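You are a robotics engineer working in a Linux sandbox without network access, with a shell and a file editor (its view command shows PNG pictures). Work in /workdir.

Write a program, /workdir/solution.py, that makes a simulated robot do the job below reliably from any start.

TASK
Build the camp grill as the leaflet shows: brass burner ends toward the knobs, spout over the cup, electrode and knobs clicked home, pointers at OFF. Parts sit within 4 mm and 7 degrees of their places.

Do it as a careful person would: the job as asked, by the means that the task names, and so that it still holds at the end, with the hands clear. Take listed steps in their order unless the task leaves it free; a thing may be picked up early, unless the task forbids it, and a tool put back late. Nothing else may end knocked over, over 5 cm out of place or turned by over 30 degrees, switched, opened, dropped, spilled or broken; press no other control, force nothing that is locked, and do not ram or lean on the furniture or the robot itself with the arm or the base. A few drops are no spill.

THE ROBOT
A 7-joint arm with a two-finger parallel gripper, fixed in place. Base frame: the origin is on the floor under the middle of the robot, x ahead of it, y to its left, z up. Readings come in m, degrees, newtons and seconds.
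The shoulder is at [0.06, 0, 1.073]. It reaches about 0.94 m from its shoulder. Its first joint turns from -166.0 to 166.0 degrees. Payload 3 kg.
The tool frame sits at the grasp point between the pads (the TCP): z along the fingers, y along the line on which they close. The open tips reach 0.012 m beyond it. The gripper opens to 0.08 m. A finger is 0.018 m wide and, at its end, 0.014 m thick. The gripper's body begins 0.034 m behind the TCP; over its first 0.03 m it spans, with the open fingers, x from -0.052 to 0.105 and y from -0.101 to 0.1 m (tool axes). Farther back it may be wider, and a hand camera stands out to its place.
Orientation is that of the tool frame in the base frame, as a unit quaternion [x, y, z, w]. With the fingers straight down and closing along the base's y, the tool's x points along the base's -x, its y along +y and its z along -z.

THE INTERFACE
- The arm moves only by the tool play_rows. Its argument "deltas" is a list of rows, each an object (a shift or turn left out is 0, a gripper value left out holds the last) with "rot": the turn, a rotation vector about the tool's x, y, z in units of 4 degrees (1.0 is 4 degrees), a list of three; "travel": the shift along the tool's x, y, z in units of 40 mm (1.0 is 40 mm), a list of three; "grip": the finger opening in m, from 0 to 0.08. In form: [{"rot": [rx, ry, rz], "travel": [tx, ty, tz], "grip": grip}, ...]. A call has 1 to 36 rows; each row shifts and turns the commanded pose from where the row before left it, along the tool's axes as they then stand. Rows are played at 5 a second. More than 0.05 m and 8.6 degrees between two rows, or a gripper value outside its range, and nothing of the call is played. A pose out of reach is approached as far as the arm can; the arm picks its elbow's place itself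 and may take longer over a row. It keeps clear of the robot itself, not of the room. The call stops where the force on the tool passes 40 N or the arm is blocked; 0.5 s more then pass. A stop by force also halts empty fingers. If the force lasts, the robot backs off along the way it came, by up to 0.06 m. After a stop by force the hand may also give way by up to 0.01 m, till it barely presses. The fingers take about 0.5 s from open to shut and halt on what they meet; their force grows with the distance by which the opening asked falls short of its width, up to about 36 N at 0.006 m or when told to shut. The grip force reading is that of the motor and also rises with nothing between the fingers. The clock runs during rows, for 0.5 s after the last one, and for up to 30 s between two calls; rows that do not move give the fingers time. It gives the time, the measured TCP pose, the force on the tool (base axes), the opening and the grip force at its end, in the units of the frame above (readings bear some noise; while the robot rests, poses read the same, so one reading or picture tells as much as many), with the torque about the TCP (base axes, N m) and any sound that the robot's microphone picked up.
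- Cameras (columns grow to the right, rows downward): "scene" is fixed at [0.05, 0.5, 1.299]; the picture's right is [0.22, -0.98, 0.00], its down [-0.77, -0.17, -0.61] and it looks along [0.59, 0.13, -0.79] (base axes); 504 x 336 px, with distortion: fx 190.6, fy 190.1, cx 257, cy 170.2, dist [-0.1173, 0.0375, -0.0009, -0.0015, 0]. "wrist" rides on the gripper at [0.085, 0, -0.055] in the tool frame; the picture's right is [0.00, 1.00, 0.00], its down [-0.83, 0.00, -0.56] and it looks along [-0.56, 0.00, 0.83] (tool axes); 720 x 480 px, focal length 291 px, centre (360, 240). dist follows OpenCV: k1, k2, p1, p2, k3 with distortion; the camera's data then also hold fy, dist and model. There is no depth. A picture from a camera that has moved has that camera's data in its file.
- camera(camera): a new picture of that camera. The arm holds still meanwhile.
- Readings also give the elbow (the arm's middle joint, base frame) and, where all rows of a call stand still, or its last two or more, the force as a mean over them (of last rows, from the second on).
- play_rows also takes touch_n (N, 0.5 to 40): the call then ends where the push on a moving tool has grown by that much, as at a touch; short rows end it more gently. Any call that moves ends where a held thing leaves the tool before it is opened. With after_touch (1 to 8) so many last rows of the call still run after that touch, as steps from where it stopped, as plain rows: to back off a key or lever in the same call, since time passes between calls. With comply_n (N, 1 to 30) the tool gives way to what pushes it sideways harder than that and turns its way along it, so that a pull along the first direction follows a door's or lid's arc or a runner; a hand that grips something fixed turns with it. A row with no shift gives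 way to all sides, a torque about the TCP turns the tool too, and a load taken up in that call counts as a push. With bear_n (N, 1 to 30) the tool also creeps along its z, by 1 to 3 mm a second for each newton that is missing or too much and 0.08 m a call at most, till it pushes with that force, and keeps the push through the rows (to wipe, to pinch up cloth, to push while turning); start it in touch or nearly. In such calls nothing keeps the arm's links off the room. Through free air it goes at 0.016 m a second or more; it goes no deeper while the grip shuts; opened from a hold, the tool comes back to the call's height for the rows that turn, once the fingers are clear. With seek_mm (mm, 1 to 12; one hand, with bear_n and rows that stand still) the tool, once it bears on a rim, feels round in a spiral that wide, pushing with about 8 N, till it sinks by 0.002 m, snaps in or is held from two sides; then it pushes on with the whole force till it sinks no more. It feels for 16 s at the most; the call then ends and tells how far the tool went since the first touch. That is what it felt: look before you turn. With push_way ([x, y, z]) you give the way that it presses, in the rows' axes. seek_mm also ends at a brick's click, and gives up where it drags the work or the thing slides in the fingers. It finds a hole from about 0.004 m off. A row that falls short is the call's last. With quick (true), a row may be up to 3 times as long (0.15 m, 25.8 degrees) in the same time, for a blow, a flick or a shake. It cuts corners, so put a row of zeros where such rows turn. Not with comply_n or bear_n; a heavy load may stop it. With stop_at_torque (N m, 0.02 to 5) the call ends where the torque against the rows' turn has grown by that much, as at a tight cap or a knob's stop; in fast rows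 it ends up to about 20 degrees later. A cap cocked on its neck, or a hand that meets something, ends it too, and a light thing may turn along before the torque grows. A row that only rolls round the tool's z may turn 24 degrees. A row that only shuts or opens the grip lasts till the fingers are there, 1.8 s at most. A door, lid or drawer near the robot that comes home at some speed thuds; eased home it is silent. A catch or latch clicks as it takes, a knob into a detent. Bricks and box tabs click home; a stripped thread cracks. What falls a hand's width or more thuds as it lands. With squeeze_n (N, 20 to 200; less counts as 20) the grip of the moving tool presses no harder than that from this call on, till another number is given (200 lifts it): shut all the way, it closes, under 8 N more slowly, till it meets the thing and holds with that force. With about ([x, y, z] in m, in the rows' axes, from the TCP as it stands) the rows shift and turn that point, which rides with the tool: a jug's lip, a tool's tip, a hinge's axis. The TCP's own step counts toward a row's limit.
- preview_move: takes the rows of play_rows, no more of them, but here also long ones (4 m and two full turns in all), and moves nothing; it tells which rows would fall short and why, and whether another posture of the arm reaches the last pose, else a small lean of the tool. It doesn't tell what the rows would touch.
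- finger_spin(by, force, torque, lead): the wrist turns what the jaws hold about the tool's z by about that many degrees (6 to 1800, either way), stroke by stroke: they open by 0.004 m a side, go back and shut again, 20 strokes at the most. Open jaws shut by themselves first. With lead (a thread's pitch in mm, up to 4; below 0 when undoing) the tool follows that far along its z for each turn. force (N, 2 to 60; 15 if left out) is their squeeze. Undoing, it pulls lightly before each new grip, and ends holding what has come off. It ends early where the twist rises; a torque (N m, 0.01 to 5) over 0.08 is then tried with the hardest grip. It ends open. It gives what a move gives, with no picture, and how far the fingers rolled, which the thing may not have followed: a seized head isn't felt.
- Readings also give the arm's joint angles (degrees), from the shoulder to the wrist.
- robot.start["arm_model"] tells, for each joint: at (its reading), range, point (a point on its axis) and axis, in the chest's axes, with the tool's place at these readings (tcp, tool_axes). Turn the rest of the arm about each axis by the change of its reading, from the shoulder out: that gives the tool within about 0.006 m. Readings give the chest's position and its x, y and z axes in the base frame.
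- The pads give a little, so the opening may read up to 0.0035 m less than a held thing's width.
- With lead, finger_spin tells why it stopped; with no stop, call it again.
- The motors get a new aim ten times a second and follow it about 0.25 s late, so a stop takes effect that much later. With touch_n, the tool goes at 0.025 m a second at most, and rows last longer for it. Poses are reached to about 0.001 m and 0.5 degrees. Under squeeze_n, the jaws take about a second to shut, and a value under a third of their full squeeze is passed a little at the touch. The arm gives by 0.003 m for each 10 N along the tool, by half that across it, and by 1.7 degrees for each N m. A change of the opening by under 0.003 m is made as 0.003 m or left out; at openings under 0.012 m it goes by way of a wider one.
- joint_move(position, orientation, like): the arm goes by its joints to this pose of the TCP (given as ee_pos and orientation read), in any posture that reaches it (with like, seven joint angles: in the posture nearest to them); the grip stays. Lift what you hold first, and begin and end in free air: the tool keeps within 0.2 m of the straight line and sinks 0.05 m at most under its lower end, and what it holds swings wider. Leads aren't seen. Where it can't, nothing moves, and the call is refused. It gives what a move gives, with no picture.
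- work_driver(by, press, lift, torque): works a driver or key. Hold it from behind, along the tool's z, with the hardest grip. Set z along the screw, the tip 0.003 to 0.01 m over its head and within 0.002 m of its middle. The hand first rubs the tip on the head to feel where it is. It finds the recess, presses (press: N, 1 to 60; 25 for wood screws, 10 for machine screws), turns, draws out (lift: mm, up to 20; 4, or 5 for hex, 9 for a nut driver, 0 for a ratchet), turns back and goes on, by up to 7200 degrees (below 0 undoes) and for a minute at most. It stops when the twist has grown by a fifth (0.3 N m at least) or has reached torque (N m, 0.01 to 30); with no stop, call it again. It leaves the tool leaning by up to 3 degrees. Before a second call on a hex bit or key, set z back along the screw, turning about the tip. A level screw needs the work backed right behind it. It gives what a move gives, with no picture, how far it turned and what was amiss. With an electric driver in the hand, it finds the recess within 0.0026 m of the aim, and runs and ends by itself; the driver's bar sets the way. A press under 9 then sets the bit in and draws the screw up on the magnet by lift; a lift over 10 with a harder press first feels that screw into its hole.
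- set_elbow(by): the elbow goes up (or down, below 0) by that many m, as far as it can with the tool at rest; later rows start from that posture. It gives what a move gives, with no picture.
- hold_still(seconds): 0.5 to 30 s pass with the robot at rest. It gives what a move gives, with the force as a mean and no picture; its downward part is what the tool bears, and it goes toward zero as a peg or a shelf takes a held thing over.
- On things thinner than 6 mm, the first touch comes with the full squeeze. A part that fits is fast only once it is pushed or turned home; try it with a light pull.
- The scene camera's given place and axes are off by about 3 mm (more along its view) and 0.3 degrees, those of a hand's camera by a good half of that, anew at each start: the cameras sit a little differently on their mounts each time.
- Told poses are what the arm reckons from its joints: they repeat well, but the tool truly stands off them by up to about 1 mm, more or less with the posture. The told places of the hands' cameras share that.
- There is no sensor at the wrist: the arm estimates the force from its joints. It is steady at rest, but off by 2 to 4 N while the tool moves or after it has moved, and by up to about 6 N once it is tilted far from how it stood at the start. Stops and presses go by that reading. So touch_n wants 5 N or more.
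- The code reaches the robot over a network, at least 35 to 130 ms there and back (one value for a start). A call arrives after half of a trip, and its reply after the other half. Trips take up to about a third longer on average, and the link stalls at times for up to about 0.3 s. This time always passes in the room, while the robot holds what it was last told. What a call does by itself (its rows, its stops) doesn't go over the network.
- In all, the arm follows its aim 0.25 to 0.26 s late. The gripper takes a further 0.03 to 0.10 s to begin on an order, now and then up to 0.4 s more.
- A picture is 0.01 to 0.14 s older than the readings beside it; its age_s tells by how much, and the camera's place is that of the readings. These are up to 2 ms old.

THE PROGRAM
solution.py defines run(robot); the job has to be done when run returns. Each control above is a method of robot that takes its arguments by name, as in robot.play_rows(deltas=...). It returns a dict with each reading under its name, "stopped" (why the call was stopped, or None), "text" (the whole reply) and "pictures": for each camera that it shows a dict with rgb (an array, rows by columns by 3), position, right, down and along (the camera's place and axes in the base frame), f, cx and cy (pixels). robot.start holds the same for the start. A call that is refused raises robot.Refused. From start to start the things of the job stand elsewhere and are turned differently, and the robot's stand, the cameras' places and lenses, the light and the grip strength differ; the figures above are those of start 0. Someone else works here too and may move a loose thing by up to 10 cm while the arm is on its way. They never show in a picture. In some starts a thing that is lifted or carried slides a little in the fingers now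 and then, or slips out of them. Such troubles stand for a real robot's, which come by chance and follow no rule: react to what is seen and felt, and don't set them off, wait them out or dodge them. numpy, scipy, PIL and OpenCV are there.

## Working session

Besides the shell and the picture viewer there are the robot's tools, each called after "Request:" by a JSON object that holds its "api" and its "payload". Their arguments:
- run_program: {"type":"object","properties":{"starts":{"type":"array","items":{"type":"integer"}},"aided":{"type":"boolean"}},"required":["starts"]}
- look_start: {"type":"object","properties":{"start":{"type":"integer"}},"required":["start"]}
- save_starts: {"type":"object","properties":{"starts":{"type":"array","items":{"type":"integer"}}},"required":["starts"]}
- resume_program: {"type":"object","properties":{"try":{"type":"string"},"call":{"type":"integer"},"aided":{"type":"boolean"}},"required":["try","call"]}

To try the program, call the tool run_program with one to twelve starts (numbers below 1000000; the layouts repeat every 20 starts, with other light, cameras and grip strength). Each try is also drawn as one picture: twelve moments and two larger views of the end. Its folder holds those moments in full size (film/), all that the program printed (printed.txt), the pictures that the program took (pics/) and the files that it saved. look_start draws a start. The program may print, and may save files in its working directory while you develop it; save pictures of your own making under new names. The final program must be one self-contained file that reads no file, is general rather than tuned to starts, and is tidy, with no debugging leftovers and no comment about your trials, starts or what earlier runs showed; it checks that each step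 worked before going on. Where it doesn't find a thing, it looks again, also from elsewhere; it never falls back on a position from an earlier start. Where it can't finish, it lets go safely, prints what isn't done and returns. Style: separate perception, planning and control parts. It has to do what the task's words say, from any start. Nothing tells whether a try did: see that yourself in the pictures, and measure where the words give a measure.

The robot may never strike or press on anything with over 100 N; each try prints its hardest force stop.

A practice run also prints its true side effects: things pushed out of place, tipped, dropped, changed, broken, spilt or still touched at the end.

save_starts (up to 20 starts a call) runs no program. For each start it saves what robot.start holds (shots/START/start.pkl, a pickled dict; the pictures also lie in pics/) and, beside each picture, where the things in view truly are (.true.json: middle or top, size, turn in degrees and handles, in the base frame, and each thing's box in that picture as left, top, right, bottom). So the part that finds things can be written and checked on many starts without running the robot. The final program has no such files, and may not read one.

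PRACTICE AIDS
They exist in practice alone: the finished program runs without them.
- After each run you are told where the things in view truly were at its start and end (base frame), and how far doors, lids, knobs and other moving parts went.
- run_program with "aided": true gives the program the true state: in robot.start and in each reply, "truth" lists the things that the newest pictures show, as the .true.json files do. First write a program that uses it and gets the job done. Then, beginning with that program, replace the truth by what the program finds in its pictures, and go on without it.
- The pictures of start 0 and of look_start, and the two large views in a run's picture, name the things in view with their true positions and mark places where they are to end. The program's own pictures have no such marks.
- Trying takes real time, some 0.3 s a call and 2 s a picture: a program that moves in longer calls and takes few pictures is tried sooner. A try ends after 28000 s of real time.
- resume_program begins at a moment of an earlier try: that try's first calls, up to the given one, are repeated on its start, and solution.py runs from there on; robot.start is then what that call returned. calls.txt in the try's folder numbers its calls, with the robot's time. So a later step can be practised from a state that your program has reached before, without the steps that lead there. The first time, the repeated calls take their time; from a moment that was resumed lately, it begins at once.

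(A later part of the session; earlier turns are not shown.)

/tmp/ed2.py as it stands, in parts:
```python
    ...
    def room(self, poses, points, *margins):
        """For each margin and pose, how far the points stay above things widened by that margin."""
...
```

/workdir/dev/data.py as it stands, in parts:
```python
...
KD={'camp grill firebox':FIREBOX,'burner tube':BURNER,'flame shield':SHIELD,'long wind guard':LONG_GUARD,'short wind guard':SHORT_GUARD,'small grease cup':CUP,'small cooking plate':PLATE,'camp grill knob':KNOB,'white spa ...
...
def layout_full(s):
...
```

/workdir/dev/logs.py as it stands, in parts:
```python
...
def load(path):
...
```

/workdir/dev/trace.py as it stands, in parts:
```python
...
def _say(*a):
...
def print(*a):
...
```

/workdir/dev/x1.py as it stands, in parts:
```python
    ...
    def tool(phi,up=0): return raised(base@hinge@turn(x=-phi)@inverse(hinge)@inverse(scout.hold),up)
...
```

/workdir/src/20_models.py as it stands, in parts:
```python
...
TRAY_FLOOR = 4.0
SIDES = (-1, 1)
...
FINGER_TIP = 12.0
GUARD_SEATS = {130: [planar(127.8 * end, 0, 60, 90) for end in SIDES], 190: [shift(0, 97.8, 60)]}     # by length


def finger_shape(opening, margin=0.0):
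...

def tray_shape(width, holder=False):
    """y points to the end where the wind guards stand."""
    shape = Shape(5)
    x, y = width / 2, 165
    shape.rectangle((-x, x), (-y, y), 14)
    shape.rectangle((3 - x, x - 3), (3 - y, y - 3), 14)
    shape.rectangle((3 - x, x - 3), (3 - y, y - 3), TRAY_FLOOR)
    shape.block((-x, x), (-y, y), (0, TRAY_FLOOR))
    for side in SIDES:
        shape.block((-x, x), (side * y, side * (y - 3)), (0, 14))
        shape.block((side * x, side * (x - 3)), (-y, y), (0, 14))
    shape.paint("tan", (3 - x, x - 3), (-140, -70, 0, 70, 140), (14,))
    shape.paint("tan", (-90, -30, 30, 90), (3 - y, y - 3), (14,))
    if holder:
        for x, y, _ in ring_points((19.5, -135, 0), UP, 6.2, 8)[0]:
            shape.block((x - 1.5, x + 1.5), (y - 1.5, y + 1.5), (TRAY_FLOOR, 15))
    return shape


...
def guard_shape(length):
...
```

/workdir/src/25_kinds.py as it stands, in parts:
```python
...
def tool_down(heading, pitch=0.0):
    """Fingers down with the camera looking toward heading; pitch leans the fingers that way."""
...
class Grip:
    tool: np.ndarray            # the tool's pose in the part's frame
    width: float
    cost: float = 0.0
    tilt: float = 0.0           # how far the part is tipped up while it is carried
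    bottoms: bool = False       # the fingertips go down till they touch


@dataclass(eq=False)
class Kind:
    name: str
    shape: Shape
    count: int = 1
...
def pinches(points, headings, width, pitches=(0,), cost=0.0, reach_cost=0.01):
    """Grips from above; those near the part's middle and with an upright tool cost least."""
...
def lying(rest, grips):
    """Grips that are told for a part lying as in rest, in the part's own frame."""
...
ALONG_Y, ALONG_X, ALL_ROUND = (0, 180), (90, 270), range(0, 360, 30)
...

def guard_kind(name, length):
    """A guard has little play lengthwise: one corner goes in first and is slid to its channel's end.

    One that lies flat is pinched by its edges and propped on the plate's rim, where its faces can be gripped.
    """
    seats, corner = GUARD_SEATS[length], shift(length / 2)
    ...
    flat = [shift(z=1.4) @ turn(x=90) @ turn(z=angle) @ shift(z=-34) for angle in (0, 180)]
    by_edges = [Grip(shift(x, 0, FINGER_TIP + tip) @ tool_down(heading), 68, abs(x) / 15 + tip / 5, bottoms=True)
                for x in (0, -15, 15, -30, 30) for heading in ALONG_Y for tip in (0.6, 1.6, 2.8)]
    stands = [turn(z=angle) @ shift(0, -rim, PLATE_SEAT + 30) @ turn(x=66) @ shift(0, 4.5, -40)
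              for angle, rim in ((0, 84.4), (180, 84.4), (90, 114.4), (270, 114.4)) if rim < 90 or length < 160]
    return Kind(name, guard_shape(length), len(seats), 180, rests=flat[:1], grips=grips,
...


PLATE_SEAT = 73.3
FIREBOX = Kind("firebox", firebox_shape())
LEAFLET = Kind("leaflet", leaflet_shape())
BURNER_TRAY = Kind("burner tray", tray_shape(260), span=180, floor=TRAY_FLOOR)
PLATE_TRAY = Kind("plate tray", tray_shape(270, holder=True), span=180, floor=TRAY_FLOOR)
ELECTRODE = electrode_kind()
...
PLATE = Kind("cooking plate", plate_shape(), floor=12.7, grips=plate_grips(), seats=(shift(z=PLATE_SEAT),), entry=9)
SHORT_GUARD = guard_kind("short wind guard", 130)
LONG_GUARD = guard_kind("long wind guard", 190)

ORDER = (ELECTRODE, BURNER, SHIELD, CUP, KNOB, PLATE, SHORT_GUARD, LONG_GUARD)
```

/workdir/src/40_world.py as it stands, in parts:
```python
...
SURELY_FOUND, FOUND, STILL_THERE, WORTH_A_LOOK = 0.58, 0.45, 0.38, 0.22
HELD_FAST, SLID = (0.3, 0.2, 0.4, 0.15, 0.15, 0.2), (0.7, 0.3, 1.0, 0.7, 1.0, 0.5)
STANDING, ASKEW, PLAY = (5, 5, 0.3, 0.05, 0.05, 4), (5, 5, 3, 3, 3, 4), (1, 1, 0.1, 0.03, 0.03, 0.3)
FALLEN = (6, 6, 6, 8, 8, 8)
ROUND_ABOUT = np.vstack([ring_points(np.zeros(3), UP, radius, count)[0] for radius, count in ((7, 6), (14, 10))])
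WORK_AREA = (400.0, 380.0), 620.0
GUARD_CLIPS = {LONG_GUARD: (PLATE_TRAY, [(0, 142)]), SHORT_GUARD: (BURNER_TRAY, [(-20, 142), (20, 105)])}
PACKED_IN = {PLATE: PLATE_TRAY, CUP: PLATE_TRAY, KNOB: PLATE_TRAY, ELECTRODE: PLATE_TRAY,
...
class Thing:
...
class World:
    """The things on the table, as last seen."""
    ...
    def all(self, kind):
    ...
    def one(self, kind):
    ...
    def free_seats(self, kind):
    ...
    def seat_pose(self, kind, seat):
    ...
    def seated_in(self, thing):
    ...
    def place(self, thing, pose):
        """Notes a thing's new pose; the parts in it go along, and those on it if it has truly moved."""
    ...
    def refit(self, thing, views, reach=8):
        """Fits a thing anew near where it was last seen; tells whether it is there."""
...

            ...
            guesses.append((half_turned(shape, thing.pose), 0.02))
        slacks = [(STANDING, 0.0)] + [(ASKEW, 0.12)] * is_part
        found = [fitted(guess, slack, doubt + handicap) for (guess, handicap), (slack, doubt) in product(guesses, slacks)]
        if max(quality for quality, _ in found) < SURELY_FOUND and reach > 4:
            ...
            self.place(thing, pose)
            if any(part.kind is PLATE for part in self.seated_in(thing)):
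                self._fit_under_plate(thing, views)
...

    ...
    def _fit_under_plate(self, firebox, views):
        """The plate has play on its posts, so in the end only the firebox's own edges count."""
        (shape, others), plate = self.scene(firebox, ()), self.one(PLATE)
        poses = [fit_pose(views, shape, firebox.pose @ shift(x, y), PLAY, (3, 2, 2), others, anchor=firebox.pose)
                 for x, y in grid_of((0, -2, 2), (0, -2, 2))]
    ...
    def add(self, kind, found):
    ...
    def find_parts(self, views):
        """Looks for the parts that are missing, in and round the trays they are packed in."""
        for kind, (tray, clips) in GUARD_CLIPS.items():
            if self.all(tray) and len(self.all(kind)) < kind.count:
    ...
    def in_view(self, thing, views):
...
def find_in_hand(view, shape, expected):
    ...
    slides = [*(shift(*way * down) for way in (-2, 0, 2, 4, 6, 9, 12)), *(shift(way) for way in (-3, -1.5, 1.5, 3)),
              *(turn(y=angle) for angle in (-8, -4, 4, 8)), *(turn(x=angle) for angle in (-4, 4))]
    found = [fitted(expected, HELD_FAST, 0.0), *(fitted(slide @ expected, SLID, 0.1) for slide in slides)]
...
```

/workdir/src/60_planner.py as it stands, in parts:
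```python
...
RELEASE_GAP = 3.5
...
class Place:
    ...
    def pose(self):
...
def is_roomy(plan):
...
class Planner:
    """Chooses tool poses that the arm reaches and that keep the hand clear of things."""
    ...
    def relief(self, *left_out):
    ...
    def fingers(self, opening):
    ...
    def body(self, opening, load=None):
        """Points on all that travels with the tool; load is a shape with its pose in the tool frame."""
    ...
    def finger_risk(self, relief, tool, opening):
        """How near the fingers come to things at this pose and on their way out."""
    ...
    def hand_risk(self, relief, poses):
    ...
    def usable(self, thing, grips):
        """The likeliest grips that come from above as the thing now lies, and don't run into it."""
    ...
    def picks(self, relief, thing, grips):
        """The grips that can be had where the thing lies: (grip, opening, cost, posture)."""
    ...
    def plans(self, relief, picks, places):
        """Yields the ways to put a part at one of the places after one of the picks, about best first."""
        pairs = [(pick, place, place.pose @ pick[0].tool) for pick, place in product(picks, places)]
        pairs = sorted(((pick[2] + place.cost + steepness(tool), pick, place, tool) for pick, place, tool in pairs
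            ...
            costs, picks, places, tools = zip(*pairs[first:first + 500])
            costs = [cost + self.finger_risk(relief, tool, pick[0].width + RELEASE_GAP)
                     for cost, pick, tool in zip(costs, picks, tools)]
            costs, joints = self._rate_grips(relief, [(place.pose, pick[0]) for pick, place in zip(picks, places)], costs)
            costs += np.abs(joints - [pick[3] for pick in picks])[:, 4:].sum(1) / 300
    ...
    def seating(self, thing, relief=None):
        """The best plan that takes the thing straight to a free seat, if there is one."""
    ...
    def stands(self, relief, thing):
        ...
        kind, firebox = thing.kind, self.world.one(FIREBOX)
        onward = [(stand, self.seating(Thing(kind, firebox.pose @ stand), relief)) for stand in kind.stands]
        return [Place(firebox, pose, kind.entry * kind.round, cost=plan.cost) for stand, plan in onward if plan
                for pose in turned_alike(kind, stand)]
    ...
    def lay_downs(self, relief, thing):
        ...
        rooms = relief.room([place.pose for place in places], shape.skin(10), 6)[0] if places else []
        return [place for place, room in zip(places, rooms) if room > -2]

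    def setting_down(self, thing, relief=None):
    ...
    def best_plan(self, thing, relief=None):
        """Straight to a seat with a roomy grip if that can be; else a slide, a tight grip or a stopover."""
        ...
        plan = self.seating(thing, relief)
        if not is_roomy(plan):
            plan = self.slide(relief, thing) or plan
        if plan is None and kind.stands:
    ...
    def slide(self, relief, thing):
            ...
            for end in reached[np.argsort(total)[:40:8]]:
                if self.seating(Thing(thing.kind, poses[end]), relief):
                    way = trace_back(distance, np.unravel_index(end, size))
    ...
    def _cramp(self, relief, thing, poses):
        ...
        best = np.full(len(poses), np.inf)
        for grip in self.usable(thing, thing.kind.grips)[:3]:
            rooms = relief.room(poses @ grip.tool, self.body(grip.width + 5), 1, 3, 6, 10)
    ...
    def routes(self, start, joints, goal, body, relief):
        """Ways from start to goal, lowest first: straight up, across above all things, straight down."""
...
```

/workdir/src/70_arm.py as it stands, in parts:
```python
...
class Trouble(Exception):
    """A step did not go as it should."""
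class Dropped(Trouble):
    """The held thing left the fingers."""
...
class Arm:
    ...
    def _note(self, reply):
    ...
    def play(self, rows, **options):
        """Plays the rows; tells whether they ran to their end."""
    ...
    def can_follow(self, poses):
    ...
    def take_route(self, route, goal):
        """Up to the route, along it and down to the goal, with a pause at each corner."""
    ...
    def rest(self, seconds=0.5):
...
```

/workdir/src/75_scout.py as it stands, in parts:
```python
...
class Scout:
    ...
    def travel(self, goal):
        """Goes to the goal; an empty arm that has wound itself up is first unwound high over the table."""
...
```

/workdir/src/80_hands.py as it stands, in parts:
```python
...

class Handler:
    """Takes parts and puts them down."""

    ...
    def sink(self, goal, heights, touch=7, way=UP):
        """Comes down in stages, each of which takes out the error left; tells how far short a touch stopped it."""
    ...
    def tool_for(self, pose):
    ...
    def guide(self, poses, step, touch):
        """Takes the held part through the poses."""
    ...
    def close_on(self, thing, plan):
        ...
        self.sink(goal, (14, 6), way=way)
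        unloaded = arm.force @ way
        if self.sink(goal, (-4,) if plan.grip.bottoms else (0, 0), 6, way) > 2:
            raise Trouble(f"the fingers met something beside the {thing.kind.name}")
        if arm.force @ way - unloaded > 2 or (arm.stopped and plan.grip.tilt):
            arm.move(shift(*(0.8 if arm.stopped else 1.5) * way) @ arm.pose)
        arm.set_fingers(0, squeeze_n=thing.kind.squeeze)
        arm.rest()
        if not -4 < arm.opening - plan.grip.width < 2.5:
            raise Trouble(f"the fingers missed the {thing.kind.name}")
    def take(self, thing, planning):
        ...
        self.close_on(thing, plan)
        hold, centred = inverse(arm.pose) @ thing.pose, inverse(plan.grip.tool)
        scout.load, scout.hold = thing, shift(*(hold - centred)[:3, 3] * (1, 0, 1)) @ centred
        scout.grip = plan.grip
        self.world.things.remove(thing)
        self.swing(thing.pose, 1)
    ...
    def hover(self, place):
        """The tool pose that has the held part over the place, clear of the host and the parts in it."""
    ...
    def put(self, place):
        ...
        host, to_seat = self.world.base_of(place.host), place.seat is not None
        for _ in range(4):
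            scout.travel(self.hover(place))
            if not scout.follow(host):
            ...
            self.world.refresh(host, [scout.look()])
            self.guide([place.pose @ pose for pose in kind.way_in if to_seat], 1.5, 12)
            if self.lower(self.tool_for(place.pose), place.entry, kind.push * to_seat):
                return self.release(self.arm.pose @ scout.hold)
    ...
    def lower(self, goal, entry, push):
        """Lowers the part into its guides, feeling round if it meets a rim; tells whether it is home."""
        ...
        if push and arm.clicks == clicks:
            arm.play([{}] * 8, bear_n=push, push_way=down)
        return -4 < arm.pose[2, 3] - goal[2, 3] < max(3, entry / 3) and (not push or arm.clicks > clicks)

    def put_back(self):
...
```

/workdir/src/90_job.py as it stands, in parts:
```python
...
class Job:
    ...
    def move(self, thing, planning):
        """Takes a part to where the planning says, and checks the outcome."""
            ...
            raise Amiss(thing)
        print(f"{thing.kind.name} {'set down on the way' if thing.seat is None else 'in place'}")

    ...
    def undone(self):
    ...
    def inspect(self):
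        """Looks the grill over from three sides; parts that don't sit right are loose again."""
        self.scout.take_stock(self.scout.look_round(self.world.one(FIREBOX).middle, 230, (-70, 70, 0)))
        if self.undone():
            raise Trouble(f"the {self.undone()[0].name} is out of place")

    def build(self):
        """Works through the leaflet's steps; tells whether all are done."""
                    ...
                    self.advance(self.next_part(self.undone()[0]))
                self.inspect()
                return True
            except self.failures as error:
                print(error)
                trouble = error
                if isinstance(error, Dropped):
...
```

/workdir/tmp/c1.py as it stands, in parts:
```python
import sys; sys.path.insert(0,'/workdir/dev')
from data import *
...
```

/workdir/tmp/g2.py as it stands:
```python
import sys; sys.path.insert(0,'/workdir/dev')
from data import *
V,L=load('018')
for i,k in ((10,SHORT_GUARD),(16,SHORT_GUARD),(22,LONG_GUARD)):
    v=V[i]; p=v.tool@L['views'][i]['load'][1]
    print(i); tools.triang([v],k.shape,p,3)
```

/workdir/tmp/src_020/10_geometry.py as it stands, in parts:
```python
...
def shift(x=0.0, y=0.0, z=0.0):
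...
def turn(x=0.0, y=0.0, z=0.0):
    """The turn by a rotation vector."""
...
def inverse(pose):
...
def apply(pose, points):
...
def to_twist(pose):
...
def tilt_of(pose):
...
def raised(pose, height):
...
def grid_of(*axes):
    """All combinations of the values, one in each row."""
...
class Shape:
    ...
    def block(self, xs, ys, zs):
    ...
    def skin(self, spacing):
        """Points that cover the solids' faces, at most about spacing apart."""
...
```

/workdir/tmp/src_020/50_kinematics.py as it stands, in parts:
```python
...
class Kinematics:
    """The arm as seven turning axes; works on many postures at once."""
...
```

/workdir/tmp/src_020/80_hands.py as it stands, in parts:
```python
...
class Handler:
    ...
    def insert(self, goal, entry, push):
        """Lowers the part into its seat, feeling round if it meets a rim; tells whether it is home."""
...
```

View /workdir/tmp/a.png

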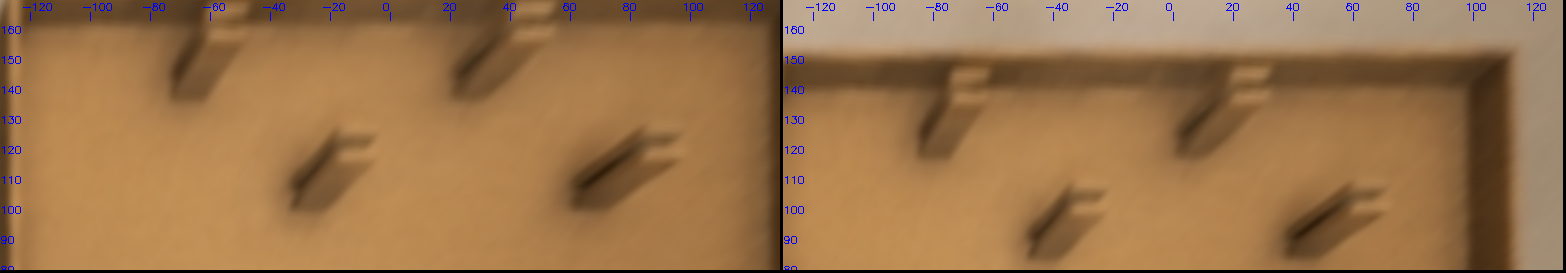

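```bash
cd /workdir && cp -r src tmp/src_022 && python3 - <<'E'
import sys; sys.path.insert(0,'/workdir/dev'); from ed import sub
# clips
sub('20_models.py','''for end in SIDES], 190: [shift(0, 97.8, 60)]}     # by length
''','''for end in SIDES], 190: [shift(0, 97.8, 60)]}     # by length
GUARD_CLIPS = {130: [(-20, 142), (20, 105)], 190: [(0, 142)]}
''')
sub('20_models.py','def tray_shape(width, holder=False):','def tray_shape(width, guard_length, holder=False):')
sub('20_models.py','''    if holder:
''','''    for (x, y), end, side in product(GUARD_CLIPS[guard_length], SIDES, SIDES):
        middle = x + end * (guard_length / 2 - 18)
        shape.block((middle - 6, middle + 6), (y + 2.2 * side, y + 5 * side), (TRAY_FLOOR, 22))
    if holder:
''')
sub('25_kinds.py','tray_shape(260)','tray_shape(260, 130)')
sub('25_kinds.py','tray_shape(270, holder=True)','tray_shape(270, 190, holder=True)')
sub('40_world.py','GUARD_CLIPS = {LONG_GUARD: (PLATE_TRAY, [(0, 142)]), SHORT_GUARD: (BURNER_TRAY, [(-20, 142), (20, 105)])}','CLIPPED_IN = {LONG_GUARD: (PLATE_TRAY, GUARD_CLIPS[190]), SHORT_GUARD: (BURNER_TRAY, GUARD_CLIPS[130])}')
sub('40_world.py','in GUARD_CLIPS.items():','in CLIPPED_IN.items():')
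# guard grips by the edges
sub('25_kinds.py','''    by_edges = [Grip(shift(x, 0, FINGER_TIP + tip) @ tool_down(heading), 68, abs(x) / 15 + tip / 5, bottoms=True)
                for x in (0, -15, 15, -30, 30) for heading in ALONG_Y for tip in (0.6, 1.6, 2.8)]
    stands = [turn(z=angle) @ shift(0, -rim, PLATE_SEAT + 30) @ turn(x=66) @ shift(0, 4.5, -40)
''','''    by_edges = [Grip(shift(x, 34 * np.sign(roll), tip) @ turn(x=roll) @ shift(0, -34 * np.sign(roll), FINGER_TIP) @ tool_down(heading),
                     68 - roll ** 2 / 120, abs(x) / 15 + tip / 5 + abs(roll) / 20, bottoms=True)
                for x, heading, tip, roll in grid_of((0, -15, 15, -30, 30), ALONG_Y, (0.8, 2, 3.4), (0, -7, 7, -14, 14))]
    stands = [turn(z=angle) @ shift(0, -rim, PLATE_SEAT + 30) @ turn(x=72) @ shift(0, 4.5, -42)
''')
# in-hand fit: the pads leave no roll
sub('40_world.py','(0.7, 0.3, 1.0, 0.7, 1.0, 0.5)','(0.7, 0.3, 1.0, 0.3, 1.0, 0.3)')
sub('40_world.py','''*(turn(y=angle) for angle in (-8, -4, 4, 8)), *(turn(x=angle) for angle in (-4, 4))]''','''*(turn(y=angle) for angle in (-8, -4, 4, 8))]''')
# the plate's play is only told apart with several views
sub('40_world.py','''            if any(part.kind is PLATE for part in self.seated_in(thing)):''','''            if len(views) > 1 and any(part.kind is PLATE for part in self.seated_in(thing)):''')
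sub('40_world.py','"""The plate has play on its posts, so in the end only the firebox\'s own edges count."""','"""The plate has play on its posts; views from several sides tell where the firebox itself is."""')
# hands
sub('80_hands.py','''        unloaded = arm.force @ way
        if self.sink(goal, (-4,) if plan.grip.bottoms else (0, 0), 6, way) > 2:
            raise Trouble(f"the fingers met something beside the {thing.kind.name}")
        if arm.force @ way - unloaded > 2 or (arm.stopped and plan.grip.tilt):
            arm.move(shift(*(0.8 if arm.stopped else 1.5) * way) @ arm.pose)
''','''        unloaded, heights = arm.force @ way, (-4,) if plan.grip.bottoms else (0, 0)
        short = self.sink(goal, heights, 6, way)
        if short > 2:
            raise Trouble(f"the fingers met something beside the {thing.kind.name}")
        if arm.force @ way - unloaded > 2 or (arm.stopped and plan.grip.tilt):
            arm.move(shift(*(0.8 if arm.stopped else 0.8 + short - heights[-1]) * way) @ arm.pose)
''')
sub('80_hands.py','''            arm.play([{}] * 8, bear_n=push, push_way=down)
''','''            arm.play([{}] * 8, bear_n=push, push_way=down)
            arm.move(raised(arm.pose, GIVE * push))
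''')
sub('80_hands.py','''class Handler:
''','''GIVE = 0.3      # how far the arm gives along the tool, in mm for each N


class Handler:
''')
sub('80_hands.py','''        for _ in range(4):
            scout.travel(self.hover(place))''','''        for aside in (0, 0, 2, -2, 0):
            scout.travel(self.hover(place))''')
sub('80_hands.py','''            self.guide([place.pose @ pose for pose in kind.way_in if to_seat], 1.5, 12)
            if self.lower(self.tool_for(place.pose), place.entry, kind.push * to_seat):''','''            aim = place.pose @ shift(y=aside * bool(place.entry))
            self.guide([aim @ pose for pose in kind.way_in if to_seat], 1.5, 12)
            if self.lower(self.tool_for(aim), place.entry, kind.push * to_seat):''')
sub('90_job.py','''        print(f"{thing.kind.name} {'set down''','''        if thing.kind is PLATE:
            self.inspect()
        print(f"{thing.kind.name} {'set down''')
sub('90_job.py','''        if self.undone():
            raise Trouble(f"the {self.undone()[0].name} is out of place")

''','''
''')
sub('90_job.py','''                self.inspect()
                return True
''','''                self.inspect()
                if self.undone():
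                    raise Trouble(f"the {self.undone()[0].name} is out of place")
                return True
''')
E
cat > tmp/g1.py <<'E'
import sys; sys.path.insert(0,'/workdir/dev')
from data import *
np.set_printoptions(precision=1,suppress=True,linewidth=200)
V,L=load('022_start9'); KN={k.name:k for k in KD.values()}
W=World(); W.things=[Thing(KN[n],p,s) for n,p,s in L['views'][169]['world']]
K=Kinematics(L['start']['arm_model'],L['start']['chest position']); P=Planner(K,W)
def show(pl,g): return pl and ('%.1f o%.0f w%.0f'%(pl.cost,pl.opening,pl.grip.width),pl.grip.tool[:3,3],'p%.0f'%(180-tilt_of(g.pose@pl.grip.tool)),pl.place.host.kind.name,round(tilt_of(pl.place.pose)),'p%.0f'%(180-tilt_of(pl.place.pose@pl.grip.tool)))
g=W.one(LONG_GUARD); t=time.time(); print(show(P.best_plan(g),g),time.time()-t)
g.pose=W.one(PLATE_TRAY).pose@shift(0,20,4)@LONG_GUARD.rests[0]; print(show(P.best_plan(g),g))
for s in range(20):
    W=layout_full(s); P=Planner(K,W); out=[]
    for kind in ORDER[:-2]:
        for k,t in enumerate(W.all(kind)): t.seat=k; t.pose=W.seat_pose(kind,k)
    for kind,tray in ((SHORT_GUARD,BURNER_TRAY),(LONG_GUARD,PLATE_TRAY)):
        g=W.all(kind)[0]; 
        if kind is SHORT_GUARD: o=W.all(kind)[1]; o.seat=s%2; o.pose=W.seat_pose(kind,s%2)
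        g.pose=W.one(tray).pose@shift(0,20,4)@turn(z=37*s)@kind.rests[0]; pl=P.best_plan(g); out.append(pl and '%.1f %s'%(pl.cost,pl.place.host.kind.name))
        if kind is SHORT_GUARD: g.seat=1-s%2; g.pose=W.seat_pose(kind,g.seat)
    print(s,out)
E
python3 tmp/g1.py
```

```text
None 1.1513044834136963
('6.0 o82 w68', array([ 0. , 11.4, 34. ]), 'p0', 'firebox', 72, 'p18')
0 ['5.9 firebox', '5.7 firebox']
1 ['6.3 firebox', '7.1 firebox']
2 ['8.7 firebox', '9.0 firebox']
3 ['5.9 firebox', '7.4 firebox']
4 ['8.8 firebox', '8.4 firebox']
5 ['6.0 firebox', '8.2 firebox']
6 ['7.2 firebox', '7.4 firebox']
7 ['5.8 firebox', '6.8 firebox']
8 ['6.3 firebox', '5.8 firebox']
9 ['7.1 firebox', '5.8 firebox']
10 ['7.7 firebox', '7.8 firebox']
11 ['6.4 firebox', '8.6 firebox']
12 ['8.2 firebox', '7.6 firebox']
13 ['5.9 firebox', '5.8 firebox']
14 ['8.5 firebox', '8.1 firebox']
15 ['5.9 firebox', '7.2 firebox']
16 ['8.5 firebox', '8.8 firebox']
17 ['5.7 firebox', '8.5 firebox']
18 ['5.7 firebox', '5.8 firebox']
19 ['6.0 firebox', '7.3 firebox']
```

```bash
cd /workdir && head -8 tmp/g1.py > tmp/g2.py && cat >> tmp/g2.py <<'E'
g.pose=[p for n,p,s in L['views'][169]['world'] if n=='long wind guard'][0]
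R=P.relief(g); U=P.usable(g,g.kind.spare_grips); print(len(U)); T=inverse(W.one(PLATE_TRAY).pose)
print(apply(T@g.pose,[(0,0,0),(0,0,68)]))
for gr in U[:60:3]:
    tool=g.pose@gr.tool; print((T@tool)[:3,3],'%.0f'%(180-tilt_of(tool)),[P.finger_risk(R,tool,gr.width+o) for o in (3,5,9)],R.room([tool],P.fingers(gr.width+3),0)[0],P.hand_risk(R,tool[None]))
print(len(P.picks(R,g,g.kind.spare_grips)))
E
python3 tmp/g2.py
```

```text
None 1.3723375797271729
150
[[ -1.5 137.7  23.4]
 [ -1.4  72.1   5.4]]
[ -1.5 106.   17.6] 1 [np.float64(0.0), np.float64(0.0), np.float64(0.3)] [0.5] [0.]
[ -1.5 104.2  21.6] 8 [inf, inf, inf] [-1.4] [0.]
[ -1.5 105.7  18.8] 1 [np.float64(0.0), np.float64(0.0), np.float64(0.3)] [1.6] [0.]
[ -1.5 103.9  22.8] 8 [inf, inf, inf] [-0.3] [0.]
[ -1.5 105.3  20.1] 1 [np.float64(0.0), np.float64(0.0), np.float64(0.3)] [3.] [0.]
[ -1.5 103.5  24.1] 8 [np.float64(0.0), np.float64(0.0), np.float64(0.0)] [1.1] [0.]
[ -1.5 101.9  21. ] 22 [inf, inf, inf] [-13.] [0.]
[-16.5 106.   17.6] 1 [np.float64(0.0), np.float64(1.9000000000000001), inf] [0.4] [0.]
[-16.5 104.2  21.6] 8 [inf, inf, inf] [-1.5] [0.]
[ 13.5 104.2  21.7] 8 [inf, inf, inf] [-1.4] [0.]
[-16.5 101.9  25.3] 15 [inf, inf, inf] [-3.4] [0.]
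[ 13.5 101.9  25.4] 15 [inf, inf, inf] [-3.3] [0.]
[ 13.5 105.7  18.8] 1 [np.float64(0.0), np.float64(0.0), np.float64(0.3)] [1.7] [0.]
[-16.5 103.9  22.7] 8 [inf, inf, inf] [-0.3] [0.]
[-16.5 101.6  26.5] 15 [inf, inf, inf] [-2.3] [0.]
[ 13.5 101.6  26.6] 15 [inf, inf, inf] [-2.2] [0.]
[-16.5 105.3  20.1] 1 [np.float64(0.0), np.float64(0.0), np.float64(0.3)] [2.9] [0.]
[ 13.5 105.3  20.2] 1 [np.float64(0.0), np.float64(0.0), np.float64(0.3)] [3.] [0.]
[-16.5 103.5  24.1] 8 [np.float64(0.0), np.float64(0.0), np.float64(0.0)] [1.] [0.]
[ 13.5 103.5  24.2] 8 [np.float64(0.0), np.float64(0.0), np.float64(0.0)] [1.1] [0.]
38
```

```bash
cd /workdir && python3 - <<'E'
import sys; sys.path.insert(0,'/workdir/dev'); from ed import sub
sub('60_planner.py','''        return [place for place, room in zip(places, rooms) if room > -2]
''','''        return [replace(place, local=raised(place.local, fall), cost=place.cost + fall / 2)
                for place, room in zip(places, rooms) if room > -2 for fall in (0, 8, 16)]
''')
E
python3 tmp/g2.py | head -1
cat > dev/drop.py <<'E'
# practice only: lets go of a part on purpose, to exercise the recovery
import random, zlib
DROP_CHANCE=globals().get('DROP_CHANCE',{})
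MOST_TROUBLES=16
_dropped=set()
_put=Handler.put
def _drop_put(self,place):
    s=self.scout; kind=s.load.kind; key=(kind.name,len(self.world.free_seats(kind)))
    rng=random.Random(zlib.crc32(repr((key,np.round(self.world.one(FIREBOX).pose[:2,3],2).tolist(),globals().get('DROP_SEED',0))).encode()))
    if key not in _dropped and rng.random()<DROP_CHANCE.get(kind.name,0):
        _dropped.add(key); arm=self.arm; goal=self.hover(place); share=rng.choice([0,rng.random(),rng.random(),rng.random(),1.0])
        route=next(r for r in self.planner.routes(arm.pose,arm.joints,goal,s.body(),self.planner.relief()) if arm.can_follow([*r,goal]))
        part=route[:max(1,round(share*len(route)))]
        if share>0: arm.take_route(part,part[-1])
        _say('DROP',kind.name,'%.2f'%share,(arm.pose@s.hold)[:3,3])
        arm._note(arm.robot.play_rows(deltas=[{'grip':min(arm.opening+8,80)/1000}])); arm.rest(1)
        raise Dropped('let go on purpose: '+kind.name)
    return _put(self,place)
Handler.put=_drop_put
E
python3 dev/mkstate.py 022_start9 167; cat dev/build.py; python3 dev/build.py dev/spy.py dev/trace.py dev/state.py; grep -n 'v165\|v166\|v167\|v168' runs/022_start9/trace.txt | head -3
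```

```text
('13.7 o77 w68', array([ 0. ,  9.8, 32.8]), 'p8', 'cooking plate', 90, 'p7') 2.0303754806518555
resume at call 914 [('firebox', None), ('leaflet', None), ('plate tra', None), ('burner tr', None), ('electrode', 0), ('burner', 1), ('burner', 0), ('flame shi', 1), ('flame shi', 0), ('grease cu', 0), ('knob', 1), ('knob', 0), ('cooking p', 0), ('short win', 1), ('short win', 0), ('long wind', None)]
import glob,sys
# build.py [extra files...]  -> solution.py
parts=[open(f).read().rstrip('\n') for f in sorted(glob.glob('/workdir/src/*.py'))]+[open(f).read().rstrip('\n') for f in sys.argv[1:]]
open('/workdir/solution.py','w').write('\n\n\n'.join(parts)+'\n')
444:[915|v167] refit firebox 0.59 [ 2.7 -4.4 -0.1 -0.  -0.   1.9] z739.7
445:[915|v167] refit plate tray 0.85 [ 0.  -0.1  0.1  0.  -0.   0. ] z740.1
446:[915|v167] refit long wind guard 0.90 [ 0.   0.2 -0.1  0.   0.  -0. ] z763.3
```

```bash
cd /workdir && python3 - <<'E'
import sys; sys.path.insert(0,'/workdir/dev'); from ed import sub
sub('40_world.py','''        slacks = [(STANDING, 0.0)] + [(ASKEW, 0.12)] * is_part
''','''        slacks = [(STANDING, 0.0), (ASKEW, 0.12)] if is_part else [(UNMOVED, 0.0), (STANDING, 0.06)]
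''')
sub('40_world.py','''STANDING, ASKEW, PLAY = (5, 5, 0.3, 0.05, 0.05, 4), (5, 5, 3, 3, 3, 4), (1, 1, 0.1, 0.03, 0.03, 0.3)
FALLEN = (6, 6, 6, 8, 8, 8)
''','''UNMOVED, STANDING = (0.3, 0.3, 0.1, 0.02, 0.02, 0.05), (5, 5, 0.3, 0.05, 0.05, 4)
ASKEW, FALLEN = (5, 5, 3, 3, 3, 4), (6, 6, 6, 8, 8, 8)
''')
sub('40_world.py','firebox.pose @ shift(x, y), PLAY, (3, 2, 2)','firebox.pose @ shift(x, y), UNMOVED, (3, 2, 2)')
E
cat > tmp/f1.py <<'E'
import sys; sys.path.insert(0,'/workdir/dev')
from data import *
np.set_printoptions(precision=1,suppress=True,linewidth=200)
KN={k.name:k for k in KD.values()}
V,L=load('022_start9')
def world(i):
    W=World(); W.things=[Thing(KN[n],p,s) for n,p,s in L['views'][i]['world']]; return W
good=world(140).one(FIREBOX).pose
for start,idx in ((140,[140]),(140,[141]),(140,[143]),(140,[145]),(140,[147]),(140,[148,149,150]),(140,[165,166,167]),(165,[165,166,167])):
    W=world(start); f=W.one(FIREBOX); b=f.pose.copy()
    for i in idx:
        if 'load' in L['views'][i]: V[i].riders=V[i].riders[:1]+[(KN[L['views'][i]['load'][0]].shape,L['views'][i]['load'][1])]
    vs=[V[i] for i in idx]; print(idx,W.in_view(f,vs),W.refit(f,vs),'%.2f'%f.support,to_twist(inverse(b)@f.pose),to_twist(inverse(good)@f.pose))
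E
python3 tmp/f1.py
```

```text
[140] True True 0.81 [ 0.4  0.4 -0.1  0.  -0.   0. ] [ 0.4  0.4 -0.1  0.  -0.   0. ]
[141] True True 0.77 [ 0.2 -0.  -0.2  0.  -0.   0. ] [ 0.2 -0.  -0.2  0.  -0.   0. ]
[143] True True 0.78 [ 0.4 -0.  -0.1  0.  -0.   0. ] [ 0.4 -0.  -0.1  0.  -0.   0. ]
[145] True True 0.77 [ 0.4  0.  -0.2 -0.  -0.   0. ] [ 0.4  0.  -0.2 -0.  -0.   0. ]
[147] True True 0.79 [ 0.3 -0.3 -0.2  0.  -0.   0. ] [ 0.3 -0.3 -0.2  0.  -0.   0. ]
[148, 149, 150] True True 0.78 [ 0.4  0.3 -0.2  0.  -0.   0. ] [ 0.4  0.3 -0.2  0.  -0.   0. ]
[165, 166, 167] True True 0.77 [ 0.4 -0.   0.   0.   0.   0. ] [ 0.4 -0.   0.   0.   0.   0. ]
[165, 166, 167] True True 0.78 [ 0.  -0.1  0.   0.  -0.   0. ] [ 0.4  0.  -0.4  0.2  0.   0.1]
```

```bash
cd /workdir && python3 dev/mkstate.py 022_start9 163 >/dev/null; python3 dev/mkstate.py 022_start9 162 | cut -c1-30; python3 dev/mkstate.py 022_start9 163 | cut -c1-30;  python3 dev/build.py dev/spy.py dev/trace.py dev/state.py
```

```text
resume at call 890 [('firebox'
resume at call 894 [('firebox'
```

Request:
{"api": "resume_program", "payload": {"try": "022_start9", "call": 894, "aided": true}}

```text
start 9: the program ran to its end; ended at 1810 s after 239 calls; force stops 0; side effects: none; picture: runs/023_start9/film.png
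truly, at the start (base frame, m): camp grill firebox middle [0.391, 0.31, 0.781], turned 47.0 degrees; burner tube middle [0.55, 0.027, 0.752], turned -45.0 degrees; flame shield middle [0.629, 0.106, 0.753], turned -45.0 degrees; burner tube middle [0.586, 0.063, 0.752], turned -45.0 degrees; flame shield middle [0.679, 0.156, 0.753], turned -45.0 degrees; long wind guard middle [0.288, 0.677, 0.778], turned -44.0 degrees; short wind guard middle [0.73, 0.235, 0.778], turned -45.0 degrees; short wind guard middle [0.732, 0.18, 0.778], turned -45.0 degrees; small grease cup middle [0.159, 0.417, 0.762], turned -44.0 degrees; small cooking plate middle [0.145, 0.632, 0.76], turned 146.0 degrees; camp grill knob middle [0.024, 0.546, 0.758], turned -44.0 degrees; camp grill knob middle [0.07, 0.502, 0.758], turned -44.0 degrees; white spark electrode middle [0.095, 0.463, 0.75], turned 15.0 degrees; camp grill plate tray middle [0.19, 0.574, 0.751], turned -44.0 degrees
truly, at the end (base frame, m): camp grill firebox middle [0.392, 0.309, 0.781], turned 47.0 degrees; long wind guard middle [0.328, 0.338, 0.827], turned -133.0 degrees; short wind guard middle [0.447, 0.395, 0.834], turned -43.0 degrees; short wind guard middle [0.274, 0.208, 0.834], turned -43.0 degrees; small grease cup middle [0.447, 0.222, 0.787], turned -133.0 degrees; small cooking plate middle [0.366, 0.295, 0.829], turned 47.0 degrees; camp grill knob middle [0.506, 0.391, 0.816], turned 47.0 degrees; camp grill knob middle [0.44, 0.453, 0.816], turned 47.0 degrees; camp grill plate tray middle [0.189, 0.575, 0.751], turned -44.0 degrees; camp grill leaflet middle [0.647, 0.57, 0.873], turned -48.0 degrees
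['the fingers missed the long wind guard', 'long wind guard set down on the way', 'the fingers missed the long wind guard', 'the fingers missed the long wind guard', "the long wind guard can't be gripped where it lies", "the long wind guard can't be gripped where it lies", "the long wind guard can't be gripped where it lies", 'not done: long wind guard']
```

```bash
cd /workdir; grep -v 'refit \(burner\|flame\|knob\|elec\|leaf\|grease\|short\|cooking\|plate\)' runs/023_start9/trace.txt | cut -c1-200 | awk '!s[substr($0,index($0," "))]++' | head -70
```

```text
[8|v2] refit long wind guard 0.94 [-0.2 -0.7 -0.1  0.   0.  -0. ] z763.1
[8|v2] plan long wind guard ('13.7 o76.6 w67.6', array([ 0. ,  9.8, 32.8]), 'h136', 'p8', None, ('cooking plate', None, 90))
[8|v2] hindrance None
[12|v3] refit long wind guard 0.97 [-0.   0.3  0.  -0.   0.  -0. ] z763.4
[12|v3] plan long wind guard ('13.5 o81.6 w67.6', array([ 0. ,  9.8, 32.8]), 'h136', 'p8', None, ('cooking plate', None, 90))
[16|v4] refit long wind guard 0.92 [-0.  -0.2 -0.   0.   0.  -0.1] z763.2
[19|v4] sink 6 err [-1.  -0.4  6.2] [ 0.1 -0.1 -0.1] F [ 0.4 -0.7  0.9] None
[20|v4] sink -4 err [ 0.6  0.4 -0.7] [-0.3 -0.   0.1] F [ 0.3 -0.2  1.1] stopped in row 7: the force on
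[22|v4] >> the fingers missed the long wind guard
[22|v4] RECOVER the fingers missed the long wind guard None [261.6 654.3 773.7] None
[38|v7] refit firebox 0.77 [ 0.2 -0.  -0.  -0.   0.   0. ] z739.7
[38|v7] refit long wind guard 0.25 [0. 0. 0. 0. 0. 0.] z763.2
[38|v7] stray long wind guard [('0.93', array([252.3, 645.5, 745. ]), '-43 90'), ('0.41', array([274.7, 448. , 772.6]), '46 31'), ('0.37', array([ 65. , 541.5, 780.8]), '-34 136')] TRUE [([0.252, 0.64
[46|v9] refit long wind guard 0.89 [ 0.2 -0.   0.  -0.   0.  -0. ] z744.8
[46|v9] plan long wind guard ('6.2 o82.0 w68.0', array([ 0. , 12.6, 34. ]), 'h137', 'p0', None, ('firebox', None, 72))
[51|v10] refit long wind guard 0.95 [-0.5 -0.2 -0.2  0.   0.   0. ] z744.6
[55|v11] refit long wind guard 0.87 [ 0.2  0.3  0.3 -0.  -0.1  0.1] z744.9
[58|v11] sink 6 err [ 0.1 -0.6  5.9] [0.1 0.1 0. ] F [-0.6 -0.1  0.3] None
[59|v11] sink -4 err [ 0.3  0.  -1.5] [ 0.3  0.2 -0.3] F [ 0.8 -1.4  3.6] None
[62|v11] closed o67.2 F [-0.3  0.4 -0.1]
[65|v12] hold 0.92 [-0.2  0.1 -0.3  0.  -0.2  0.5] o67.2 F [-0.6  0.9 -2. ]
[69|v13] hold 0.93 [ 0.1 -0.1 -0.   0.1 -0.   0. ] o67.2 F [ 0.6 -2.  -1.8]
[71|v13] sink 10 err [-0.4  0.1  9.8] [-0.3 -0.2 -0. ] F [-0.3 -1.7 -0.6] None
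[73|v14] hold 0.94 [ 0.   0.   0.   0.1 -0.  -0. ] o67.2 F [-0.3 -1.7 -0.6]
[76|v14] sink -6 err [ 0.6 -0.1 -3.1] [-0.   0.1  0.2] F [-0.4 -0.7 -0.2] stopped in row 7: the force on
[76|v14] lower True short -3.1 clicks 0
[81|v15] refit long wind guard 0.68 [-0.8 -6.6 -7.   0.5  0.8  4. ] z822.7
[81|v15] >> long wind guard set down on the way
[90|v17] refit firebox 0.65 [ 0.2 -0.1  0.   0.  -0.   0. ] z739.8
[90|v17] refit long wind guard 0.73 [ 0.6  5.  -1.2 -2.3 -0.6 -4.4] z827.2
[90|v17] plan long wind guard ('6.5 o80.4 w66.4', array([ 0. ,  5.4, 35.9]), 'h47', 'p6', None, ('firebox', None, 72))
[95|v18] refit long wind guard 0.79 [-0.2 -0.3 -0.3 -0.   0.2  0.1] z826.8
[95|v18] plan long wind guard ('6.7 o75.4 w66.4', array([ 0. ,  5.4, 35.9]), 'h47', 'p6', None, ('firebox', None, 72))
[100|v19] refit long wind guard 0.78 [ 0.2  0.3  0.5 -0.  -0.2 -0.1] z827.2
[103|v19] sink 6 err [ 0.3 -0.2  5.2] [ 0.  -0.4  0.1] F [ 0.2 -1.7  0.1] None
[104|v19] sink -4 err [-0.3  0.3 -0.8] [ 0.  -0.4  0.1] F [-0.2 -0.2  1. ] stopped in row 7: the force on
[106|v19] RECOVER the fingers missed the long wind guard None [312.8 351.4 853.3] None
[122|v21] q [ 34   1  25 146 -18  40 -55]
[124|v22] refit firebox 0.80 [-0.3  0.4  0.1 -0.  -0.  -0. ] z739.9
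[124|v22] refit long wind guard 0.51 [ -2.7   3.8 -12.3   0.    0.    0. ] z826.6
[131|v23] q [ 33   3  25 138 -12  49 -31]
[133|v24] refit firebox 0.80 [-0.1 -0.5 -0.1  0.  -0.   0. ] z739.8
[133|v24] refit long wind guard 0.72 [-0.3  0.5  0.1  3.2 -0.2  0.5] z827.1
[133|v24] plan long wind guard ('6.0 o80.4 w66.4', array([ 0. ,  4. , 35.9]), 'h47', 'p3', None, ('firebox', None, 72))
[136|v24] q [ 33  -7  26 147  10  40   5]
[138|v25] refit long wind guard 0.71 [ 0.2  0.3  0.2 -0.  -0.  -0. ] z827.4
[143|v26] refit long wind guard 0.79 [-0.1  0.   0.  -0.   0.2 -0. ] z827.5
[146|v26] sink 6 err [ 0.5 -0.4  6.6] [-0.1 -0.  -0.3] F [-0.2 -1.3  0.5] None
[147|v26] sink -4 err [-0.3 -0.  -1.1] [ 0.2 -0.  -0.2] F [ 0.1 -1.1  0.8] stopped in row 7: the force on
[149|v26] RECOVER the fingers missed the long wind guard None [317.  348.5 846.7] None
[166|v28] q [ 31   1  28 146 -18  39 -55]
[168|v29] refit firebox 0.73 [-0.5 -0.8  0.1 -0.   0.   0.3] z740.0
[168|v29] refit long wind guard 0.35 [0. 0. 0. 0. 0. 0.] z827.5
[168|v29] stray long wind guard [('0.96', array([328.7, 337.9, 827.3]), '-133 90'), ('0.55', array([374.6, 298.9, 850.8]), '47 48'), ('0.51', array([361.9, 293.9, 856.3]), '47 34')] TRUE [([0.328, 0.3
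[176|v30] q [ 30   4  27 138 -13  48 -30]
[178|v31] refit firebox 0.79 [-0.1  0.1  0.1 -0.   0.   0. ] z740.1
[178|v31] refit long wind guard 0.92 [ 0.1  0.1 -0.1 -0.   0.  -0. ] z827.6
[178|v31] plan long wind guard None
[178|v31] >> the long wind guard can't be gripped where it lies
[178|v31] RECOVER the long wind guard can't be gripped where it lies None [325.2 372.1 911.3] None
[184|v31] q [ 26  -2  25 135   1  59  -1]
[197|v34] refit firebox 0.82 [ 0.1 -0.2 -0.1 -0.   0.  -0. ] z739.9
[197|v34] refit long wind guard 0.90 [-0.  0. -0. -0. -0. -0.] z827.6
[205|v35] q [ 29   4  28 138 -13  48 -30]
[207|v36] refit firebox 0.80 [ 0.   0.2  0.2  0.  -0.   0. ] z740.1
[207|v36] refit long wind guard 0.94 [-0.1 -0.1  0.  -0.   0.  -0. ] z827.6
[207|v36] RECOVER the long wind guard can't be gripped where it lies None [325.  371.1 911.5] None
[213|v36] q [ 26  -2  26 135   1  59  -1]
[224|v38] q [ 32  -9  26 144 -10  49 -63]
[226|v39] refit firebox 0.82 [-0.  -0.2 -0.1 -0.   0.   0. ] z740.0
```

```bash
cd /workdir && python3 - <<'E'
import sys,re; sys.path.insert(0,'/workdir/dev'); from ed import sub
sub('25_kinds.py','''    bottoms: bool = False       # the fingertips go down till they touch
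''','''    bottoms: bool = False       # the fingertips go down till they touch
    becomes: "Grip" = None      # the grip that results, if the fingers turn the part as they shut

    @property
    def result(self):
        return self.becomes or self
''')
s=open('src/25_kinds.py').read()
a=s.index('def guard_kind('); b=s.index('PLATE_SEAT = ')
s=s[:a]+'''def scoop(grip, angle):
    """The grip for a guard that lies flat: one finger comes in under its top edge and lifts it to the other."""
    edge = shift(0, 0, 68)
    tool = edge @ turn(x=-angle) @ shift(0, 34.5 * np.sign(angle)) @ inverse(edge) @ grip.tool
    return Grip(tool, 72, grip.cost + 2, becomes=grip)


def guard_kind(name, length):
    """A guard has little play lengthwise: one corner goes in first and is slid to its channel's end.

    One that lies flat is pinched by its edges and laid across a corner of the plate, to be scooped up from there.
    """
    seats, corner = GUARD_SEATS[length], shift(length / 2)
    slanted = corner @ turn(y=np.degrees(7 / length)) @ inverse(corner)
    way_in = [shift(x, 0, z) @ slanted for x, z in ((-3, 26), (-3, 18), (2.2, 18))] + [shift(2.2, 0, 10), shift(0, 0, 8)]
    points = grid_of(np.linspace(22 - length / 2, length / 2 - 22, 7), (0,), (61,))
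    grips = [grip for pitch in (12, 22, 0, -12, 32, -22, 42)
             for grip in pinches(points, ALONG_Y, 2.8, (pitch,), (abs(pitch - 12) - abs(pitch)) / 30, 0.025)]
    scoops = [scoop(grip, angle) for grip in grips for angle in (20, -20, 31, -31) if abs(grip.tool[0, 3]) < 30]
    flat = [shift(z=1.4) @ turn(x=90) @ turn(z=angle) @ shift(z=-34) for angle in (0, 180)]
    by_edges = [Grip(shift(x, 34 * np.sign(roll), tip) @ turn(x=roll) @ shift(0, -34 * np.sign(roll), FINGER_TIP) @ tool_down(heading),
                     68 - roll ** 2 / 120, abs(x) / 15 + tip / 2 + abs(roll) / 20, bottoms=True)
                for x, heading, tip, roll in grid_of((0, -15, 15, -30, 30), ALONG_Y, (0.8, 1.8), (0, -7, 7, -14, 14))]
    presses = pinches([(0, 0, 2.8 + FINGER_TIP)], ALONG_X, 60) + pinches([(0, 0, 2.8 + FINGER_TIP)], ALONG_Y, 20, cost=0.5)
    stands = [shift(105 * x, 75 * y, PLATE_SEAT + 30) @ turn(z=np.degrees(np.arctan2(x, -y)) + skew) @ flat[0]
              for x, y, skew in grid_of(SIDES, SIDES, (0, -20, 20, -40, 40))]
    return Kind(name, guard_shape(length), len(seats), 180, rests=flat[:1], grips=grips + scoops,
                leans=[turn(x=angle) for angle in (0, 15, 30, 45, 135, 150, 165)],
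                spare_grips=lying(flat[0], by_edges) + lying(flat[1], by_edges),
                presses=lying(flat[0], presses) + lying(flat[1], presses),
                seats=seats, stands=stands, entry=22, way_in=way_in, aside=60)


'''+s[b:]
s=s.replace('PLATE, SHORT_GUARD, LONG_GUARD)','PLATE, LONG_GUARD, SHORT_GUARD)')
open('src/25_kinds.py','w').write(s)
sub('60_planner.py','pairs = [(pick, place, place.pose @ pick[0].tool)','pairs = [(pick, place, place.pose @ pick[0].result.tool)')
sub('60_planner.py','pick[0].width + RELEASE_GAP)','pick[0].result.width + RELEASE_GAP)')
sub('60_planner.py','[(place.pose, pick[0]) for pick','[(place.pose, pick[0].result) for pick')
sub('60_planner.py','''        onward = [(stand, self.seating(Thing(kind, firebox.pose @ stand), relief)) for stand in kind.stands]
''','''        rooms = relief.room([firebox.pose @ stand for stand in kind.stands], kind.shape.skin(6), 3)[0]
        onward = [(stand, self.seating(Thing(kind, firebox.pose @ stand), relief))
                  for stand, room in zip(kind.stands, rooms) if room > -2 - kind.entry * kind.round]
''')
sub('60_planner.py','''        if not is_roomy(plan):
            plan = self.slide''','''        if not is_roomy(plan) and kind.presses and not self.picks(relief, thing, kind.spare_grips):
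            plan = self.slide''')
sub('60_planner.py','''                if self.seating(Thing(thing.kind, poses[end]), relief):''','''                moved = Thing(thing.kind, poses[end])
                if self.picks(relief, moved, thing.kind.spare_grips) or self.seating(moved, relief):''')
sub('60_planner.py','for grip in self.usable(thing, thing.kind.grips)[:3]:','for grip in self.usable(thing, [*thing.kind.grips, *thing.kind.spare_grips])[:3]:')
sub('80_hands.py','if not -4 < arm.opening - plan.grip.width < 2.5:','if not -4 < arm.opening - plan.grip.result.width < 2.5:')
sub('80_hands.py','''        hold, centred = inverse(arm.pose) @ thing.pose, inverse(plan.grip.tool)
        scout.load, scout.hold = thing, shift(*(hold - centred)[:3, 3] * (1, 0, 1)) @ centred
        scout.grip = plan.grip
''','''        error = (inverse(arm.pose) @ thing.pose - inverse(plan.grip.tool))[:3, 3] * (1, 0, 1)
        scout.load, scout.grip = thing, plan.grip.result
        scout.hold = shift(*error) @ inverse(scout.grip.tool)
''')
E
head -7 tmp/g1.py > tmp/g3.py; cat >> tmp/g3.py <<'E'
g=W.one(LONG_GUARD); sc=[x for x in g.kind.grips if x.becomes][0]; print(sc.tool,sc.becomes.tool)
print(apply(LONG_GUARD.stands[0],[(0,0,0),(0,0,68)]),LONG_GUARD.stands[0][:3,1])
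for s in range(20):
    W=layout_full(s); P=Planner(K,W); out=[]; t0=time.time()
    for kind in ORDER[:-2]:
        for k,t in enumerate(W.all(kind)): t.seat=k; t.pose=W.seat_pose(kind,k)
    for kind,tray,seat in ((LONG_GUARD,PLATE_TRAY,0),(SHORT_GUARD,BURNER_TRAY,0),(SHORT_GUARD,BURNER_TRAY,1)):
        g=W.all(kind)[0]; g.seat=None
        if kind is SHORT_GUARD: o=W.all(kind)[1]; o.seat=1-seat; o.pose=W.seat_pose(kind,1-seat)
        g.pose=W.one(tray).pose@shift(0,20,4)@turn(z=37*s)@kind.rests[0]; pl=P.best_plan(g); out.append(pl and '%.1f %s'%(pl.cost,pl.place.host.kind.name))
        g.seat=seat; g.pose=W.seat_pose(kind,g.seat)
    print(s,out,'%.1fs'%(time.time()-t0))
E
python3 tmp/g3.py
```

```text
[[ -1.    0.    0.2 -24.3]
 [ -0.1   0.9  -0.3  30. ]
 [ -0.2  -0.3  -0.9  49.6]
 [  0.    0.    0.    1. ]] [[ -1.    0.    0.2 -24.3]
 [  0.    1.    0.    0. ]
 [ -0.2   0.   -1.   61. ]
 [  0.    0.    0.    1. ]]
[[ -81.   -51.   104.7]
 [-129.   -99.   104.7]] [0. 0. 1.]
0 ['6.4 firebox', '6.6 firebox', '6.7 firebox'] 8.8s
1 ['6.4 firebox', '6.7 firebox', '6.6 firebox'] 9.0s
2 ['6.6 firebox', '7.1 firebox', '6.7 firebox'] 9.4s
3 ['6.5 firebox', '6.4 firebox', '7.3 firebox'] 8.1s
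4 ['6.6 firebox', '6.7 firebox', '7.0 firebox'] 9.3s
5 ['6.5 firebox', '6.5 firebox', '7.2 firebox'] 8.9s
6 ['6.7 firebox', '6.9 firebox', '6.6 firebox'] 8.3s
7 ['6.0 firebox', '6.5 firebox', '7.0 firebox'] 8.9s
8 ['6.3 firebox', '6.3 firebox', '7.5 firebox'] 9.3s
9 ['6.6 firebox', '8.8 firebox', '6.4 firebox'] 9.7s
10 ['6.5 firebox', '6.9 firebox', '6.5 firebox'] 9.4s
11 ['6.6 firebox', '7.2 firebox', '6.6 firebox'] 9.6s
12 ['6.6 firebox', '6.9 firebox', '7.3 firebox'] 9.4s
13 ['6.6 firebox', '6.5 firebox', '6.8 firebox'] 8.7s
14 ['6.4 firebox', '6.6 firebox', '7.0 firebox'] 9.3s
15 ['6.8 firebox', '6.5 firebox', '7.2 firebox'] 8.9s
16 ['6.5 firebox', '6.3 firebox', '7.9 firebox'] 9.4s
17 ['6.4 firebox', '6.3 firebox', '7.7 firebox'] 9.6s
18 ['6.3 firebox', '6.3 firebox', '6.5 firebox'] 9.1s
19 ['6.3 firebox', '6.4 firebox', '7.3 firebox'] 8.8s
```

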